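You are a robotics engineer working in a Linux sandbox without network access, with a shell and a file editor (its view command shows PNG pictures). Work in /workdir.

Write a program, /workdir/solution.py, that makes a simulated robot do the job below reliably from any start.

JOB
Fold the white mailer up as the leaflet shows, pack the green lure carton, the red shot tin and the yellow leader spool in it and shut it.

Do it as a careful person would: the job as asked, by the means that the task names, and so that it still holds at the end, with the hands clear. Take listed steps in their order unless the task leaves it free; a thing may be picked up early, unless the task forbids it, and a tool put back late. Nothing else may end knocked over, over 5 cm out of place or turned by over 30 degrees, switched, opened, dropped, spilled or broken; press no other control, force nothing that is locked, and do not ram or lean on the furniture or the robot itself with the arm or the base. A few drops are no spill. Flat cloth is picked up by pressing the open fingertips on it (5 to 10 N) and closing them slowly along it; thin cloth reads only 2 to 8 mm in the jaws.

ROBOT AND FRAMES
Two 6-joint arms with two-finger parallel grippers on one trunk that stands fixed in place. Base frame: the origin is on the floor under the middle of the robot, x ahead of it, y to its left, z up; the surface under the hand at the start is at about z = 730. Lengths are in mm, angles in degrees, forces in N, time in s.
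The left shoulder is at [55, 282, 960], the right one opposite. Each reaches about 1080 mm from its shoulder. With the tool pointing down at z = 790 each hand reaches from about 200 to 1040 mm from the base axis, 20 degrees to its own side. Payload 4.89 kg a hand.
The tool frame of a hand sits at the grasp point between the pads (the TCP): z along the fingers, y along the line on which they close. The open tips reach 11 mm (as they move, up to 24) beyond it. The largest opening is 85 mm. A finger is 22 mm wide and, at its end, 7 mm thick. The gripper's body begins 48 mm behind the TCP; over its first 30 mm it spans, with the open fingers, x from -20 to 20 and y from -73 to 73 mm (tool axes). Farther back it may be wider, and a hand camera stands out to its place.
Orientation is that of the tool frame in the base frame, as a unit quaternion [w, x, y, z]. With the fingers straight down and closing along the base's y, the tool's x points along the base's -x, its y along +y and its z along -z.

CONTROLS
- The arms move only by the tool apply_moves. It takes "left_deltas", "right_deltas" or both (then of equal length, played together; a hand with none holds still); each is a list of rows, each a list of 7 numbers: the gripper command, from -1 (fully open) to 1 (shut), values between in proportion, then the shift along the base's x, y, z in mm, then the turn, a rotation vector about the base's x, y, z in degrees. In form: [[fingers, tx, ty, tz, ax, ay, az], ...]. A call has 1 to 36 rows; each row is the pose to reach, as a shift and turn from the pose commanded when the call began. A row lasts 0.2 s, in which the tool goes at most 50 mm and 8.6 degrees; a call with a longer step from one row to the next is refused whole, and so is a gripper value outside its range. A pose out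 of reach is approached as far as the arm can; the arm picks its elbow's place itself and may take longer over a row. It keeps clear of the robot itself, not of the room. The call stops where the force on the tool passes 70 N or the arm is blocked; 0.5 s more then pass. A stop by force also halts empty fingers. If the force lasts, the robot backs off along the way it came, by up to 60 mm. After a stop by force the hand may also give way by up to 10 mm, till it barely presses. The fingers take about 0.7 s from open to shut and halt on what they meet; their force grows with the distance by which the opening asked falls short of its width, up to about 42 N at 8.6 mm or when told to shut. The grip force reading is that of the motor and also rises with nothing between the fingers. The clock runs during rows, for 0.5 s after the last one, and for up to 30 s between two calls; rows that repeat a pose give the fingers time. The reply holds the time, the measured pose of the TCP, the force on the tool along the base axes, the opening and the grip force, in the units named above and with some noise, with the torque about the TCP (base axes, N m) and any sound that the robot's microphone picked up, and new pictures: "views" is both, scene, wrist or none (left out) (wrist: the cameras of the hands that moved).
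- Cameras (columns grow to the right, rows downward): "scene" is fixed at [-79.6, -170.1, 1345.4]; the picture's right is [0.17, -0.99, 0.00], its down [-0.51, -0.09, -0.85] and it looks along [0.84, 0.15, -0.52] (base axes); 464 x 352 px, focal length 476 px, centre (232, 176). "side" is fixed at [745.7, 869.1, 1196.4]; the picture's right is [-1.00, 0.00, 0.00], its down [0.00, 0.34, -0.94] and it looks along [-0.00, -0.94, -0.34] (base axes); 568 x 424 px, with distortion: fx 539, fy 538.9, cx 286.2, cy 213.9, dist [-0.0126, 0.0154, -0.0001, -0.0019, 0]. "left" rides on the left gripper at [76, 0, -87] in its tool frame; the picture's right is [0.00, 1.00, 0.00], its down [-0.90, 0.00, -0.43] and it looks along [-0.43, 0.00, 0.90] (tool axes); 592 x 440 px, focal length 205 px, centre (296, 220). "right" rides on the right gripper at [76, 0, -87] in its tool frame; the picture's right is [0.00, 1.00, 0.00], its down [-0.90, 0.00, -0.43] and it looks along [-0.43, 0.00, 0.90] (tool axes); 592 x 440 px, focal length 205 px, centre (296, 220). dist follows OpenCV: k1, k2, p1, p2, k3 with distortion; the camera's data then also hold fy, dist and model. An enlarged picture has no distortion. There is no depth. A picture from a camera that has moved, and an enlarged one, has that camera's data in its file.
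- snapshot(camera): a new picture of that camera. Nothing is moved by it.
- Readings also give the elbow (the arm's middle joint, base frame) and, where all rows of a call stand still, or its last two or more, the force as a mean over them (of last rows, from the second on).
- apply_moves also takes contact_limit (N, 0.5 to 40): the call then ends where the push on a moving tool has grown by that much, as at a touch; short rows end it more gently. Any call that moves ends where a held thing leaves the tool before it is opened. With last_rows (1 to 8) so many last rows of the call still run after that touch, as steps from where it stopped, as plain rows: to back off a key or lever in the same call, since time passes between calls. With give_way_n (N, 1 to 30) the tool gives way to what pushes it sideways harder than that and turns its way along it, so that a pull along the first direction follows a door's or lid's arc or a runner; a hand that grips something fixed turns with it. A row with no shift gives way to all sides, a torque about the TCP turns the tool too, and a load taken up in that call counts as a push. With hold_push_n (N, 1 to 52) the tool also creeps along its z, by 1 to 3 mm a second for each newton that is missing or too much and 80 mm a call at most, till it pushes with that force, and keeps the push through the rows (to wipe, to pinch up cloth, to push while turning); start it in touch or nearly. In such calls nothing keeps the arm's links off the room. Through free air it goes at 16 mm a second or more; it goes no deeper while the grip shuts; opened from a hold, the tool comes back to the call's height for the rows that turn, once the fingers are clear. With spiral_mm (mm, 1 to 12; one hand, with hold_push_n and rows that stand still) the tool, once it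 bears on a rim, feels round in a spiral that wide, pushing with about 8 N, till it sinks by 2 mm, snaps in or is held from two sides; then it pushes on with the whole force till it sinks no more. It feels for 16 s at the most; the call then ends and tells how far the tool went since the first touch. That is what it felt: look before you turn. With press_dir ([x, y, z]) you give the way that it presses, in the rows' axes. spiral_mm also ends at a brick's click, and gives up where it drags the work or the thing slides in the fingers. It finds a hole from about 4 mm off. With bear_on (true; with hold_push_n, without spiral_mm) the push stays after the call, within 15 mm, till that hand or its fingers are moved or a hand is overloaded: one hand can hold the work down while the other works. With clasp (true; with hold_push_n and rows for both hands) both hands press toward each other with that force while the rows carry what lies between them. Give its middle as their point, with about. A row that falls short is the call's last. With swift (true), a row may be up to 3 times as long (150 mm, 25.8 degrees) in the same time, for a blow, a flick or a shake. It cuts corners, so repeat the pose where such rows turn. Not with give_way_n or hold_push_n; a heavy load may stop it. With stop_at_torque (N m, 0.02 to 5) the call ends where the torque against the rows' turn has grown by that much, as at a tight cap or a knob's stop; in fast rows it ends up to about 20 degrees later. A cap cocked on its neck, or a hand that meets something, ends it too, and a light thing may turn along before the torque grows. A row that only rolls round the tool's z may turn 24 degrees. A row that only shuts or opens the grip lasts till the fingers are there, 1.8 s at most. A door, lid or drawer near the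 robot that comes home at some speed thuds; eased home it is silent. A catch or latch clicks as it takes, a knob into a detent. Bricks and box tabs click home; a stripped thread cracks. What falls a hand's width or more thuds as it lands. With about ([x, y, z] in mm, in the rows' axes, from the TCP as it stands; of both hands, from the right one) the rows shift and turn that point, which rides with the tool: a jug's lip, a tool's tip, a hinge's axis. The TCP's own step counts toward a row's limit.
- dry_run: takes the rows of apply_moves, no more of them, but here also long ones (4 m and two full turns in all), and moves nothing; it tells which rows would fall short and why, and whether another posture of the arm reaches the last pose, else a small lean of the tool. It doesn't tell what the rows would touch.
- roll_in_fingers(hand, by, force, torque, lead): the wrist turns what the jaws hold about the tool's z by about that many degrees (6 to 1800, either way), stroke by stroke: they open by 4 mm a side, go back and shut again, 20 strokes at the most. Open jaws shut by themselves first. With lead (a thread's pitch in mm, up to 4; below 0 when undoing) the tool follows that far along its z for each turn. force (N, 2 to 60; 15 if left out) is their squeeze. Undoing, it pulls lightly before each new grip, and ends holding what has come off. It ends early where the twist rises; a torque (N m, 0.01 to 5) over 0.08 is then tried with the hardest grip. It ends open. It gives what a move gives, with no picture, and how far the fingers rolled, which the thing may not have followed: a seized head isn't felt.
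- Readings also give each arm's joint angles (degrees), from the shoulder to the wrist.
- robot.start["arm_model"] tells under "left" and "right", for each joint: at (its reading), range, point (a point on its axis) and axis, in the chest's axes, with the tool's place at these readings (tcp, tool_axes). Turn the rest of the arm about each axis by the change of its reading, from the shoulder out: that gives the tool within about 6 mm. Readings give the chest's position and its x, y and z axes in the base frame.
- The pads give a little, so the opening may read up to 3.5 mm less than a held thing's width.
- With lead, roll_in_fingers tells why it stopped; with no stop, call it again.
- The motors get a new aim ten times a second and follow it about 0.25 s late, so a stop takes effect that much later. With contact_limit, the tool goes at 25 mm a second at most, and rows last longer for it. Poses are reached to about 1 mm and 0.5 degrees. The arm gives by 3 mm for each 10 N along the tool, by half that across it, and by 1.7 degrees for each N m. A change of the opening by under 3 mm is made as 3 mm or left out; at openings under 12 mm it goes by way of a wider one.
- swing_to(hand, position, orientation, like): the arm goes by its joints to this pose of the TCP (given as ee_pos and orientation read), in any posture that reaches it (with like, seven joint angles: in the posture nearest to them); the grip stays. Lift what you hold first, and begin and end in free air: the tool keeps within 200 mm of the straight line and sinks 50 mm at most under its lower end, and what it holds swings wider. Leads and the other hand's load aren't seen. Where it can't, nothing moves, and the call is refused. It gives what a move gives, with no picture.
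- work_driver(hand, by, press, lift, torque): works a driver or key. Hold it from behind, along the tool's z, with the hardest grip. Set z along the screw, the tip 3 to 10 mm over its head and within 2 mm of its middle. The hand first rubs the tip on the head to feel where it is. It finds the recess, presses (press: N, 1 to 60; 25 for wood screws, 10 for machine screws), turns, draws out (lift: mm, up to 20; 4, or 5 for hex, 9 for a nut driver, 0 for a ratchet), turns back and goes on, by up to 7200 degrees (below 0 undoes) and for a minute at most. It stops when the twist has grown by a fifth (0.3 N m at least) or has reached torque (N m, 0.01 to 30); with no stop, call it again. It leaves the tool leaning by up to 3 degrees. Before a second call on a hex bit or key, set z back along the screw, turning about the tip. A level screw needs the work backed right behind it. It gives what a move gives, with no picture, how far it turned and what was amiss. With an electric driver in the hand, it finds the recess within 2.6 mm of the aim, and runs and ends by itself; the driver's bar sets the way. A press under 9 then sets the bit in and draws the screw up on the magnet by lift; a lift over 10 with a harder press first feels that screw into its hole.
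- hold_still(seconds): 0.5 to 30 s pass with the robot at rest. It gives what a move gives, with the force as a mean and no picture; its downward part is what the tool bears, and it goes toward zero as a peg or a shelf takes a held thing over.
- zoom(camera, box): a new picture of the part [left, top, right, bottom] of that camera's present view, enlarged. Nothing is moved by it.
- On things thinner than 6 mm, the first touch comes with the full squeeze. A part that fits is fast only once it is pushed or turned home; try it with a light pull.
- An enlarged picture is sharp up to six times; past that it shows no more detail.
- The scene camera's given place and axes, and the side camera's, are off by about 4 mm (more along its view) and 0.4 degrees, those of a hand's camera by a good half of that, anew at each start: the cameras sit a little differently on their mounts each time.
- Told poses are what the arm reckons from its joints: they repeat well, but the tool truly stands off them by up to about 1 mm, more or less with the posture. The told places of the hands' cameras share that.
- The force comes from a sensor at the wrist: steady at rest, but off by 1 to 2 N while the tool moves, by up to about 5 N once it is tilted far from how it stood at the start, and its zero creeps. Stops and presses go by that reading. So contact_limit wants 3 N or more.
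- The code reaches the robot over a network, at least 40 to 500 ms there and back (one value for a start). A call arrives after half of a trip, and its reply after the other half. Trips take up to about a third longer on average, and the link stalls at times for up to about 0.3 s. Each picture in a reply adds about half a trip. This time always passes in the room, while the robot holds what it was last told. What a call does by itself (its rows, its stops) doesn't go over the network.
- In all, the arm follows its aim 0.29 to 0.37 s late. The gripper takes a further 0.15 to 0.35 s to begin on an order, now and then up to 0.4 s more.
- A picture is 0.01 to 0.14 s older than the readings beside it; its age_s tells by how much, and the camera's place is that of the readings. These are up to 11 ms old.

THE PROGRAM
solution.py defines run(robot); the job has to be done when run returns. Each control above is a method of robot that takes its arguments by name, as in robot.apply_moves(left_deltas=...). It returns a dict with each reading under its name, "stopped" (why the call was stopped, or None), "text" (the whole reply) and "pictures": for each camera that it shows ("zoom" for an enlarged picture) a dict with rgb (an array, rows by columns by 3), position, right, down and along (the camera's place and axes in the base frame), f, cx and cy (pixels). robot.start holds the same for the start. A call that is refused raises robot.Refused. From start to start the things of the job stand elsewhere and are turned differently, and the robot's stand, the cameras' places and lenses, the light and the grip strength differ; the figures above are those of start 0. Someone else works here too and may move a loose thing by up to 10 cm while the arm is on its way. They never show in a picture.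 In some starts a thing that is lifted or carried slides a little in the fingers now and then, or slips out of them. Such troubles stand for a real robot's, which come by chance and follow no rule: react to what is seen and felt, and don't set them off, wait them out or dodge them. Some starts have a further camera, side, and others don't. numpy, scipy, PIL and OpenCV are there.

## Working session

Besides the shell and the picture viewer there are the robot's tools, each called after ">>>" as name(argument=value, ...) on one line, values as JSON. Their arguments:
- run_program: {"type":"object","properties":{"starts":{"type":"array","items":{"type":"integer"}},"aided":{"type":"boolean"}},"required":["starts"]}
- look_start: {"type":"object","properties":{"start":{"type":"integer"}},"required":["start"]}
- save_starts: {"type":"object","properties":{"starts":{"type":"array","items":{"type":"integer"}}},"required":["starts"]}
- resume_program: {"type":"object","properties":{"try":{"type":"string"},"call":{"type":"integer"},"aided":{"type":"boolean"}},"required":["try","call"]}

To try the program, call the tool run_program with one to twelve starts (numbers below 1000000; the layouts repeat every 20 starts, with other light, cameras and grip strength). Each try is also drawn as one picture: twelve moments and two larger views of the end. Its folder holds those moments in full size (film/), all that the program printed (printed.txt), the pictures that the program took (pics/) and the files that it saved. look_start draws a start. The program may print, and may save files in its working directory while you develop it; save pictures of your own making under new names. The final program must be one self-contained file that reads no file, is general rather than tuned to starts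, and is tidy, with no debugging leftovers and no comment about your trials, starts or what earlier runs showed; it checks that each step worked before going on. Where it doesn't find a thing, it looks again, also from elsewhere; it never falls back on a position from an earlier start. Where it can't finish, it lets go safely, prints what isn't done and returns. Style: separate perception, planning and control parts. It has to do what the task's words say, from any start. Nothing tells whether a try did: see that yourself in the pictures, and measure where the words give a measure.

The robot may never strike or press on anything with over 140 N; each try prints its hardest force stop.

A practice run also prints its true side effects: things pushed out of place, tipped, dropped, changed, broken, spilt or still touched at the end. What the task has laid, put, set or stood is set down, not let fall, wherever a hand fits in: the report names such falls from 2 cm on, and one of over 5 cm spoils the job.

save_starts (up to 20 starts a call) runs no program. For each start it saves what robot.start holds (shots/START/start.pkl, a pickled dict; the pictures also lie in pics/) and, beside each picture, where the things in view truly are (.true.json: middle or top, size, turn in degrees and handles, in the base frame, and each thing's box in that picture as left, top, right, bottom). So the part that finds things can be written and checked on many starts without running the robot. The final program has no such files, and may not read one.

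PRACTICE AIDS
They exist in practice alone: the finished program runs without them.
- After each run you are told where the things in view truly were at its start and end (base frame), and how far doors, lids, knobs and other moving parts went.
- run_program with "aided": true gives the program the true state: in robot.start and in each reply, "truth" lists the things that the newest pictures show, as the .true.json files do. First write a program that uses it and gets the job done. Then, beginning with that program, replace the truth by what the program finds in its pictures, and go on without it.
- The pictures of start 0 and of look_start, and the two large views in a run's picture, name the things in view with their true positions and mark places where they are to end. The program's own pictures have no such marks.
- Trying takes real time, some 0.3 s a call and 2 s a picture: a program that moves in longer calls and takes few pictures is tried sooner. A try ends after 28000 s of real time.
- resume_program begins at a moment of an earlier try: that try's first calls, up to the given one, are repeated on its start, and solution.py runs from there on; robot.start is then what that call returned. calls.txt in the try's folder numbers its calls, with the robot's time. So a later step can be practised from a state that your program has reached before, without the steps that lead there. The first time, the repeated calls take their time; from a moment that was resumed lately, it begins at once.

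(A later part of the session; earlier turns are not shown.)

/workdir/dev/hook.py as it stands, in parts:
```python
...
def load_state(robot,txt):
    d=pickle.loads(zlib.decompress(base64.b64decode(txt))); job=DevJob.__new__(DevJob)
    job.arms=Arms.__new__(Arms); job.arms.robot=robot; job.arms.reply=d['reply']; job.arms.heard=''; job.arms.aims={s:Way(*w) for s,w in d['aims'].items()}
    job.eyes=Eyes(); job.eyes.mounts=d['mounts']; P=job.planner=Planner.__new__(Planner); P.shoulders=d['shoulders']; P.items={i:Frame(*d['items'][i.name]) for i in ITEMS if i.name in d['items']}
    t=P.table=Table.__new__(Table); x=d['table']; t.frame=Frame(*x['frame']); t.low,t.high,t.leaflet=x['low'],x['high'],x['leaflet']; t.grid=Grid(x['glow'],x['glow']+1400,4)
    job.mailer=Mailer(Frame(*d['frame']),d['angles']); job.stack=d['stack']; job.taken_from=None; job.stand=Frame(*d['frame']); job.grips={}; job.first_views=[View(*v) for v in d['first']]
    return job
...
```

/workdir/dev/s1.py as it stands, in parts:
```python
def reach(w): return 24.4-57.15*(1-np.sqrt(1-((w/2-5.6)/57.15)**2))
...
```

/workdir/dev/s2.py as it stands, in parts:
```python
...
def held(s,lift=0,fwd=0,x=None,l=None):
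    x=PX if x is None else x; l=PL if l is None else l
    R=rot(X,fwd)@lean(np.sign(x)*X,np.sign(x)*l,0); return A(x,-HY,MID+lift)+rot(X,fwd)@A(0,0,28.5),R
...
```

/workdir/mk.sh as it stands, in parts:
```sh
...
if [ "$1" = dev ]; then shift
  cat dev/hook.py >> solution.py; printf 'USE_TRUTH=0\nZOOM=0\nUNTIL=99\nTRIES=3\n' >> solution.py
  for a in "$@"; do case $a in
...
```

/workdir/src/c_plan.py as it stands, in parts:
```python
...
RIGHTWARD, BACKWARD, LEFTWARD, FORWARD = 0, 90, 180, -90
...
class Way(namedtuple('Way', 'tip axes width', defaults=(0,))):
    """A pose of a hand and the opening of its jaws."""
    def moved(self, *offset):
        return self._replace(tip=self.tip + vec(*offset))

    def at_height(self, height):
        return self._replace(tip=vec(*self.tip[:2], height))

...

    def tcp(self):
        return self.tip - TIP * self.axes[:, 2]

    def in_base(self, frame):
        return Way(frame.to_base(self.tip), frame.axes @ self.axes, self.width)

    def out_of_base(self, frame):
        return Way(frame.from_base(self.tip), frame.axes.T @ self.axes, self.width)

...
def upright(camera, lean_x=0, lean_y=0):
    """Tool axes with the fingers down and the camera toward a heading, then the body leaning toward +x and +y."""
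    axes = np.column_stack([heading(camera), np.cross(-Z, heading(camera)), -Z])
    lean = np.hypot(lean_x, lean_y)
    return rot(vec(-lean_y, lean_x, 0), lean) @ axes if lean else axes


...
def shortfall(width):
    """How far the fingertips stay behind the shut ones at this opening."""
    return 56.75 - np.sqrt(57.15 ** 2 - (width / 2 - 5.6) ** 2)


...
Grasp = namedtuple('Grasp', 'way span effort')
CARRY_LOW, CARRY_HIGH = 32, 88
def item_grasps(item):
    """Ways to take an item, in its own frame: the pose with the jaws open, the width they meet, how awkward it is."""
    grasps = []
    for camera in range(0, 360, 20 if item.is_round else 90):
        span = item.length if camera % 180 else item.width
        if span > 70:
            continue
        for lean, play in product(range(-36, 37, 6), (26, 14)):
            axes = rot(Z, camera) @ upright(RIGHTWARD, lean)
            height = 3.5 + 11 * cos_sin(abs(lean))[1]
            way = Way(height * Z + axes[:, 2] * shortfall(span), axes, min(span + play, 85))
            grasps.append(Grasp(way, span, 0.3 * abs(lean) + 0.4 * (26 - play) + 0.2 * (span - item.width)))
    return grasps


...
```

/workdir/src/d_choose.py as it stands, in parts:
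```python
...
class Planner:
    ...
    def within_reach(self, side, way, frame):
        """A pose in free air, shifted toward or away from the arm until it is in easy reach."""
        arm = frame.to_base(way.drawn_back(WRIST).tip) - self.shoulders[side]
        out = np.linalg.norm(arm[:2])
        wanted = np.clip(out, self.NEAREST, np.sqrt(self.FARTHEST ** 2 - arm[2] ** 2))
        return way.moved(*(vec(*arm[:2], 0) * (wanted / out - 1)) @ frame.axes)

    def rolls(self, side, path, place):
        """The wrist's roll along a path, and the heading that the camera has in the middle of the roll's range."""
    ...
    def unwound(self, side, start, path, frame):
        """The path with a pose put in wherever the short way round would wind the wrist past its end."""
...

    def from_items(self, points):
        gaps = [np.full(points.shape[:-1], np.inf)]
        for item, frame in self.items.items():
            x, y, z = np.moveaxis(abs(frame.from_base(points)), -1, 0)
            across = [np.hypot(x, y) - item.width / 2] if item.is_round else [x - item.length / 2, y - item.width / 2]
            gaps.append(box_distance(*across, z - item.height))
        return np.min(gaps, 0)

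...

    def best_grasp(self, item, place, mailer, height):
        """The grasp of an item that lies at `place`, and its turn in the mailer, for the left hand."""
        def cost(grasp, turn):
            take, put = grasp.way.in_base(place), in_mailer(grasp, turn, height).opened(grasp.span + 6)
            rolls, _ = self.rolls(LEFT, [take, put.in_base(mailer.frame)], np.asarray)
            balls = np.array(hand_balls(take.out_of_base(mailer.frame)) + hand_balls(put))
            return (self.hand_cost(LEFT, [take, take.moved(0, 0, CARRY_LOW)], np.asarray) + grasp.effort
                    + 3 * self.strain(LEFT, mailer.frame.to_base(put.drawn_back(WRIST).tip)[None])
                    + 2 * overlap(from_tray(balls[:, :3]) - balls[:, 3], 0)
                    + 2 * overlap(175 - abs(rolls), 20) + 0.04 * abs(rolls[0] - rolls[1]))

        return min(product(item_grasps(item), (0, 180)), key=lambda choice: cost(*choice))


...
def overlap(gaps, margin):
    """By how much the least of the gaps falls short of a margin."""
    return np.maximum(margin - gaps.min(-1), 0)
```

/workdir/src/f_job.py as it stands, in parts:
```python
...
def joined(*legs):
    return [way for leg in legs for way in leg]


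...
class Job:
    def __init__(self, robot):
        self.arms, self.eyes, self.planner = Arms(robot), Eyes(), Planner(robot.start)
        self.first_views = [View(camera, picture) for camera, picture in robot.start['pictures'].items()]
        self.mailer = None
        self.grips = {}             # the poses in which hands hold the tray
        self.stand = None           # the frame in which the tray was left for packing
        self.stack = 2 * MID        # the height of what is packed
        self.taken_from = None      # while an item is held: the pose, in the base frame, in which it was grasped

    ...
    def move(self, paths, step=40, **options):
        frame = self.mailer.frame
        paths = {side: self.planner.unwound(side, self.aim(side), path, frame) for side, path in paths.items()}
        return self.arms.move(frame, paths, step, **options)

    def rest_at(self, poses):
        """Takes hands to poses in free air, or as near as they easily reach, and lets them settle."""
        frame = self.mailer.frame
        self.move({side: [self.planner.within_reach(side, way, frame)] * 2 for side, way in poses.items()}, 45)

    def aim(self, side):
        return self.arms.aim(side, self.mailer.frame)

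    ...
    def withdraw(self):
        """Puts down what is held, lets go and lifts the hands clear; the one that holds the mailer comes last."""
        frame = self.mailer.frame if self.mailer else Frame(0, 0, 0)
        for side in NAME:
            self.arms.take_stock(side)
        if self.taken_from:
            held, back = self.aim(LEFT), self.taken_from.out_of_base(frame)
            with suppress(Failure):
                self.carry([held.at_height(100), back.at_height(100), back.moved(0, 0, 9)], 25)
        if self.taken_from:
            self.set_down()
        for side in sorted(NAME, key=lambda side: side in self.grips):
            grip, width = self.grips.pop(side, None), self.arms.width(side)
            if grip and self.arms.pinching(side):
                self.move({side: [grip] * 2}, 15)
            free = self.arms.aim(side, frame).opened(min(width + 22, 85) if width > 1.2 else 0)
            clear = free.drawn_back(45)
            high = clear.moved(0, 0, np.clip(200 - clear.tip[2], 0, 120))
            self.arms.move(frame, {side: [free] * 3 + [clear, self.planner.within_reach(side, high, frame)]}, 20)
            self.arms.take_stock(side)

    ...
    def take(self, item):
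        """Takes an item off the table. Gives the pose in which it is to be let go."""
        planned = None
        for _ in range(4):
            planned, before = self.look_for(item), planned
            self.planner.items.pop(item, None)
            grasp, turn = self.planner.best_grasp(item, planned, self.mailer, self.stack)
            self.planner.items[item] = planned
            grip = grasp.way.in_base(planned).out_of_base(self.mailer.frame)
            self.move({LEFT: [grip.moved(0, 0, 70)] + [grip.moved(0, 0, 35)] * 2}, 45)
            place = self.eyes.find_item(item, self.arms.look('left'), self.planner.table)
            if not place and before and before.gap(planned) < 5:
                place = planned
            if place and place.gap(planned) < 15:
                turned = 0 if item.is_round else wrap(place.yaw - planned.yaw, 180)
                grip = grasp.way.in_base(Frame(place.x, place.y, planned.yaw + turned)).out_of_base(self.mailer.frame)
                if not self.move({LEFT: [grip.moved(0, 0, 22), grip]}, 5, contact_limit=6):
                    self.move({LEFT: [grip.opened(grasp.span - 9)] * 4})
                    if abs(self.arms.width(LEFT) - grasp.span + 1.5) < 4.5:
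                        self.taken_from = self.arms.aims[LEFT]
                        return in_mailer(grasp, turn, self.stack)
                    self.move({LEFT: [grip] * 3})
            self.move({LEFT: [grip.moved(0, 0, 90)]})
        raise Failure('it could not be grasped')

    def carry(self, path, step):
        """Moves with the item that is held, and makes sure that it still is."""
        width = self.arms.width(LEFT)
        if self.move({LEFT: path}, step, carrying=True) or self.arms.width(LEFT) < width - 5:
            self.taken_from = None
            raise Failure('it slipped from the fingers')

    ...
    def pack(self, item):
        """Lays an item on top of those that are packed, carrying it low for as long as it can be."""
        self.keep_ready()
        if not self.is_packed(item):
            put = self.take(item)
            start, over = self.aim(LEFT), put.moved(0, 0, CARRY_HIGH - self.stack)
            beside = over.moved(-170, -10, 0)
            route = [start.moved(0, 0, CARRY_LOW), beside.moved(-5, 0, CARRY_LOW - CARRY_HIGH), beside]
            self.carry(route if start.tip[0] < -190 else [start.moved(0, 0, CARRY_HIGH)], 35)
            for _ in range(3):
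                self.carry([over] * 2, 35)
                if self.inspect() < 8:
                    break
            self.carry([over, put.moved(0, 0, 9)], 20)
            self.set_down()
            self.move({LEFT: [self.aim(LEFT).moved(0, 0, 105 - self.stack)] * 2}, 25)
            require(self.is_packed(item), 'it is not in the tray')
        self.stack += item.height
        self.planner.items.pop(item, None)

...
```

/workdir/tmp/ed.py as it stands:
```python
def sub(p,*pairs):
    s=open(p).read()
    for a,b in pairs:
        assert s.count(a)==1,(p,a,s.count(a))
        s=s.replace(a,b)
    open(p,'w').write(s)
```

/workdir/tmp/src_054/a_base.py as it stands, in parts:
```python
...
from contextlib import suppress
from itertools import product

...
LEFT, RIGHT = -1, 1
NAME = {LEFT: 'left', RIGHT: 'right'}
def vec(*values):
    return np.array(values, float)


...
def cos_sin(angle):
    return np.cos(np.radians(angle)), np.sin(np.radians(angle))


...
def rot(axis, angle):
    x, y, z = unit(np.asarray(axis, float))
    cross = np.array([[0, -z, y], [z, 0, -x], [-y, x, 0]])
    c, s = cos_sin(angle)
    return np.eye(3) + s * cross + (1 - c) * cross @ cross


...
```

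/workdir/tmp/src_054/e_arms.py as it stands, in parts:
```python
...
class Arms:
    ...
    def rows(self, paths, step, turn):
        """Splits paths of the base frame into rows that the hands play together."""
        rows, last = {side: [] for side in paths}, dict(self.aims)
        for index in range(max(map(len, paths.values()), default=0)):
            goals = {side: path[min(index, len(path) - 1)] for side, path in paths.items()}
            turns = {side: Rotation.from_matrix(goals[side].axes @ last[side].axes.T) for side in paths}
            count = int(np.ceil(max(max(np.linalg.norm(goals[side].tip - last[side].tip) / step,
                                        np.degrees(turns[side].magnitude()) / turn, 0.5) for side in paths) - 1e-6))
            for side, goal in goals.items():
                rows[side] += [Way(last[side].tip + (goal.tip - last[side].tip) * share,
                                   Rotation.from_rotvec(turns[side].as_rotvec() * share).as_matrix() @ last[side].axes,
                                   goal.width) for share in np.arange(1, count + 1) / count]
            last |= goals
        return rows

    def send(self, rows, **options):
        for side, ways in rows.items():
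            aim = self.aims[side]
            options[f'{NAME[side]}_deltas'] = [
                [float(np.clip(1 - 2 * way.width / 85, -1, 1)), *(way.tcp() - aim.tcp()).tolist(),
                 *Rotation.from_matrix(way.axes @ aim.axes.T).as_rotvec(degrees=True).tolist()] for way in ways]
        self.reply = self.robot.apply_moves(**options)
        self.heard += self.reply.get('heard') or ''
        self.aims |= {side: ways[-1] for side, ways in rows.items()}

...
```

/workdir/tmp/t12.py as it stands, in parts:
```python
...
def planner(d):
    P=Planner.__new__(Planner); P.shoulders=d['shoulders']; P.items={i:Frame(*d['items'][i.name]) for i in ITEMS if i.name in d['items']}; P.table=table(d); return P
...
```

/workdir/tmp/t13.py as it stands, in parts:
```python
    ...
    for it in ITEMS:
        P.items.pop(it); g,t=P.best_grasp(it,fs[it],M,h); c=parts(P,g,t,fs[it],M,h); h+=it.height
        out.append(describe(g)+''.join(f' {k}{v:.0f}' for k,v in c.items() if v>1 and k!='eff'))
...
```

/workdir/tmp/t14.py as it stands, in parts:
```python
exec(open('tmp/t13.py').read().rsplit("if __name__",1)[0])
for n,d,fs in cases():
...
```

```bash
cd /workdir; python3 - <<'E'
exec(open('tmp/ed.py').read())
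sub('src/a_base.py',("from itertools import product","from itertools import pairwise, product"))
sub('src/c_plan.py',
('''        for lean, play in product(range(-36, 37, 6), (26, 14)):
            axes = rot(Z, camera) @ upright(RIGHTWARD, lean)
            height = 3.5 + 11 * cos_sin(abs(lean))[1]
            way = Way(height * Z + axes[:, 2] * shortfall(span), axes, min(span + play, 85))
            grasps.append(Grasp(way, span, 0.3 * abs(lean) + 0.4 * (26 - play) + 0.2 * (span - item.width)))
''','''        tilts = [(0, -8, 14), (0, 8, 14)] if span < 50 else []
        for lean, tilt, play in [*product(range(-36, 37, 6), [0], (26, 14)), *tilts]:
            axes = rot(Z, camera) @ upright(RIGHTWARD, lean, tilt)
            height = 3.5 + 11 * cos_sin(abs(lean))[1] + (span + play) / 2 * cos_sin(abs(tilt))[1]
            way = Way(height * Z + axes[:, 2] * shortfall(span), axes, min(span + play, 85))
            effort = 0.3 * abs(lean) + 4 * abs(tilt) + 0.4 * (26 - play) + 0.2 * (span - item.width)
            grasps.append(Grasp(way, span, effort))
'''),
('''    def tcp(self):
''','''    def turn_to(self, goal):
        """The rotation vector that leads to the goal's axes."""
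        return Rotation.from_matrix(goal.axes @ self.axes.T).as_rotvec(degrees=True)

    def toward(self, goal, share):
        turn = Rotation.from_rotvec(share * self.turn_to(goal), degrees=True).as_matrix()
        return Way(self.tip + share * (goal.tip - self.tip), turn @ self.axes, goal.width)

    def tcp(self):
'''))
sub('src/e_arms.py',
('''            turns = {side: Rotation.from_matrix(goals[side].axes @ last[side].axes.T) for side in paths}
            count = int(np.ceil(max(max(np.linalg.norm(goals[side].tip - last[side].tip) / step,
                                        np.degrees(turns[side].magnitude()) / turn, 0.5) for side in paths) - 1e-6))
            for side, goal in goals.items():
                rows[side] += [Way(last[side].tip + (goal.tip - last[side].tip) * share,
                                   Rotation.from_rotvec(turns[side].as_rotvec() * share).as_matrix() @ last[side].axes,
                                   goal.width) for share in np.arange(1, count + 1) / count]
''','''            needed = [np.linalg.norm(change) for side, goal in goals.items()
                      for change in ((goal.tip - last[side].tip) / step, last[side].turn_to(goal) / turn)]
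            count = int(np.ceil(max(*needed, 0.5) - 1e-6))
            for side, goal in goals.items():
                rows[side] += [last[side].toward(goal, (k + 1) / count) for k in range(count)]
'''),
('''            options[f'{NAME[side]}_deltas'] = [
                [float(np.clip(1 - 2 * way.width / 85, -1, 1)), *(way.tcp() - aim.tcp()).tolist(),
                 *Rotation.from_matrix(way.axes @ aim.axes.T).as_rotvec(degrees=True).tolist()] for way in ways]
''','''            options[f'{NAME[side]}_deltas'] = [
                vec(np.clip(1 - 2 * way.width / 85, -1, 1), *(way.tcp() - aim.tcp()), *aim.turn_to(way)).tolist()
                for way in ways]
'''))
sub('src/d_choose.py',
('''    def from_items(self, points):
''','''    def route(self, side, start, goal, frame):
        """The way to a pose through free air, bent where the straight one would leave the arm's easy reach."""
        stops = [start, *self.unwound(side, start, [goal], frame)]
        ways = [a.toward(b, share) for a, b in pairwise(stops) for share in (0.25, 0.5, 0.75, 1)]
        return [self.within_reach(side, way, frame) for way in ways[:-1]] + [goal]

    def from_items(self, points):
'''),
('''    def best_grasp(self, item, place, mailer, height):
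        """The grasp of an item that lies at `place`, and its turn in the mailer, for the left hand."""
''','''    def best_grasp(self, item, place, mailer, height, tried):
        """The left hand's grasp of an item that lies at `place`, unlike those tried, and its turn in the mailer."""
'''),
('''                    + 2 * overlap(175 - abs(rolls), 20) + 0.04 * abs(rolls[0] - rolls[1]))
''','''                    + 2 * overlap(175 - abs(rolls), 20) + 0.04 * abs(rolls[0] - rolls[1])
                    + sum(max(15 - np.linalg.norm(take.turn_to(old)), 0) for old in tried))
'''))
sub('src/f_job.py',
('''        self.move({side: [self.planner.within_reach(side, way, frame)] * 2 for side, way in poses.items()}, 45)
''','''        goals = {side: self.planner.within_reach(side, way, frame) for side, way in poses.items()}
        self.move({side: self.route(side, self.aim(side), goal) + [goal] for side, goal in goals.items()}, 45)

    def route(self, side, *stops):
        return joined(*(self.planner.route(side, a, b, self.mailer.frame) for a, b in pairwise(stops)))
'''),
('''                self.carry([held.at_height(100), back.at_height(100), back.moved(0, 0, 9)], 25)
''','''                high = self.route(LEFT, held, held.at_height(100), back.at_height(100))
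                self.carry(high + [back.moved(0, 0, 9)], 25)
'''),
('''        self.taken_from = None      # while''','''        self.tried = []             # the poses, in the base frame, in which the present item has been tried
        self.taken_from = None      # while'''),
("self.planner.best_grasp(item, planned, self.mailer, self.stack)\n","self.planner.best_grasp(item, planned, self.mailer, self.stack, self.tried)\n"),
('''            grip = grasp.way.in_base(planned).out_of_base(self.mailer.frame)
            self.move({LEFT: [grip.moved(0, 0, 70)] + [grip.moved(0, 0, 35)] * 2}, 45)
''','''            self.tried.append(grasp.way.in_base(planned))
            grip = self.tried[-1].out_of_base(self.mailer.frame)
            self.move({LEFT: self.route(LEFT, self.aim(LEFT), grip.moved(0, 0, 70)) + [grip.moved(0, 0, 35)] * 2}, 45)
'''),
('''            route = [start.moved(0, 0, CARRY_LOW), beside.moved(-5, 0, CARRY_LOW - CARRY_HIGH), beside]
            self.carry(route if start.tip[0] < -190 else [start.moved(0, 0, CARRY_HIGH)], 35)
            for _ in range(3):
                self.carry([over] * 2, 35)
''','''            lifted = start.moved(0, 0, CARRY_LOW)
            route = [lifted, *self.route(LEFT, lifted, beside.moved(-5, 0, CARRY_LOW - CARRY_HIGH)), beside]
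            self.carry(route if start.tip[0] < -190 else [start.moved(0, 0, CARRY_HIGH)], 35)
            for _ in range(3):
                self.carry(self.route(LEFT, self.aim(LEFT), over) + [over], 35)
'''),
('''        self.planner.items.pop(item, None)

    # ---- The lid''','''        self.planner.items.pop(item, None)
        self.tried = []

    # ---- The lid'''))
sub('dev/hook.py',("job.taken_from=None;","job.taken_from=None; job.tried=[];"))
sub('tmp/t13.py',("P.best_grasp(it,fs[it],M,h)","P.best_grasp(it,fs[it],M,h,[])"))
E
awk 'length>120{print FILENAME":"FNR}' src/*.py; python3 tmp/t13.py | tr '\n' ';'; sed -n '/def take/,/The lid/p' src/f_job.py
```

```text
0 36/6/0 tray1 | 44/0/0 | 52/12/0;1 36/0/0 tray3 | 44/0/0 | 52/6/-0;2 36/12/0 tray2 | 44/0/0 | 52/0/0;3 36/0/0 tray3 | 44/0/0 | 52/0/0;4 36/0/0 tray3 | 44/0/0 | 52/0/0;5 36/-12/0 tray2 | 64/30/0 | 52/18/0;6 36/0/0 tray3 | 44/0/0 | 52/0/0;7 36/0/0 tray3 | 44/6/0 | 52/0/0;8 36/12/0 tray2 | 44/0/0 | 52/0/0;9 36/0/0 tray3 | 44/0/0 | 52/0/0;10 36/0/0 tray3 | 44/0/0 | 52/0/0;11 36/0/0 tray3 | 44/0/0 | 52/18/-0;12 36/0/0 tray3 | 44/0/0 | 52/0/0;13 36/-12/0 hand29 tray2 | 44/0/0 | 52/0/0;14 36/0/0 tray3 | 44/0/0 | 52/0/0;15 36/0/0 tray3 | 64/18/0 | 52/0/0;16 36/0/0 tray3 | 44/0/0 | 52/0/0;17 36/0/0 tray3 | 44/0/0 | 52/0/0;18 36/0/0 tray3 | 44/0/0 | 52/0/0;19 36/0/0 tray3 | 44/0/0 | 52/0/0;    def take(self, item):
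        """Takes an item off the table. Gives the pose in which it is to be let go."""
        planned = None
        for _ in range(4):
            planned, before = self.look_for(item), planned
            self.planner.items.pop(item, None)
            grasp, turn = self.planner.best_grasp(item, planned, self.mailer, self.stack, self.tried)
            self.planner.items[item] = planned
            self.tried.append(grasp.way.in_base(planned))
            grip = self.tried[-1].out_of_base(self.mailer.frame)
            self.move({LEFT: self.route(LEFT, self.aim(LEFT), grip.moved(0, 0, 70)) + [grip.moved(0, 0, 35)] * 2}, 45)
            place = self.eyes.find_item(item, self.arms.look('left'), self.planner.table)
            if not place and before and before.gap(planned) < 5:
                place = planned
            if place and place.gap(planned) < 15:
                turned = 0 if item.is_round else wrap(place.yaw - planned.yaw, 180)
                grip = grasp.way.in_base(Frame(place.x, place.y, planned.yaw + turned)).out_of_base(self.mailer.frame)
                if not self.move({LEFT: [grip.moved(0, 0, 22), grip]}, 5, contact_limit=6):
                    self.move({LEFT: [grip.opened(grasp.span - 9)] * 4})
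                    if abs(self.arms.width(LEFT) - grasp.span + 1.5) < 4.5:
                        self.taken_from = self.arms.aims[LEFT]
                        return in_mailer(grasp, turn, self.stack)
                    self.move({LEFT: [grip] * 3})
            self.move({LEFT: [grip.moved(0, 0, 90)]})
        raise Failure('it could not be grasped')

    def carry(self, path, step):
        """Moves with the item that is held, and makes sure that it still is."""
        width = self.arms.width(LEFT)
        if self.move({LEFT: path}, step, carrying=True) or self.arms.width(LEFT) < width - 5:
            self.taken_from = None
            raise Failure('it slipped from the fingers')

    def set_down(self):
        """Lowers the held item until it touches, and opens the jaws."""
        held, self.taken_from = self.aim(LEFT), None
        self.move({LEFT: [held.at_height(-4)]}, 3, carrying=True, contact_limit=6)
        self.move({LEFT: [self.aim(LEFT).opened(held.width + 15)] * 3})

    def is_packed(self, item):
        return self.eyes.in_tray(item, self.arms.look('left', 'right'), self.mailer.frame)

    def pack(self, item):
        """Lays an item on top of those that are packed, carrying it low for as long as it can be."""
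        self.keep_ready()
        if not self.is_packed(item):
            put = self.take(item)
            start, over = self.aim(LEFT), put.moved(0, 0, CARRY_HIGH - self.stack)
            beside = over.moved(-170, -10, 0)
            lifted = start.moved(0, 0, CARRY_LOW)
            route = [lifted, *self.route(LEFT, lifted, beside.moved(-5, 0, CARRY_LOW - CARRY_HIGH)), beside]
            self.carry(route if start.tip[0] < -190 else [start.moved(0, 0, CARRY_HIGH)], 35)
            for _ in range(3):
                self.carry(self.route(LEFT, self.aim(LEFT), over) + [over], 35)
                if self.inspect() < 8:
                    break
            self.carry([over, put.moved(0, 0, 9)], 20)
            self.set_down()
            self.move({LEFT: [self.aim(LEFT).moved(0, 0, 105 - self.stack)] * 2}, 25)
            require(self.is_packed(item), 'it is not in the tray')
        self.stack += item.height
        self.planner.items.pop(item, None)
        self.tried = []

    # ---- The lid
```

```bash
cd /workdir; ls; cat mk.sh; wc -l src/*.py
```

```text
__pycache__
b.sh
dev
mk.sh
pics
runs
shots
solution.py
src
start0
tmp
#!/bin/bash
# final:  ./mk.sh        dev: ./mk.sh dev [USE_TRUTH=1] [ZOOM=1] [UNTIL=99] [FROM=run:step]
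cat src/*.py > solution.py
if [ "$1" = dev ]; then shift
  cat dev/hook.py >> solution.py; printf 'USE_TRUTH=0\nZOOM=0\nUNTIL=99\nTRIES=3\n' >> solution.py
  for a in "$@"; do case $a in
    FROM=*) python3 - "${a#FROM=}" >> solution.py <<'P'
import pickle,sys,glob
r,k=sys.argv[1].split(':'); d=pickle.load(open(glob.glob(f'runs/{r}*/states.pkl')[0],'rb'))[int(k)]; print('STATE=',repr(d)); print('resume at call',d['k'],file=sys.stderr)
P
    ;; *.py) cat $a >> solution.py;; *) echo "$a" >> solution.py;; esac; done
fi
python3 -m py_compile solution.py
  191 src/a_base.py
  385 src/b_see.py
  400 src/c_plan.py
  136 src/d_choose.py
   93 src/e_arms.py
  492 src/f_job.py
 1697 total
```

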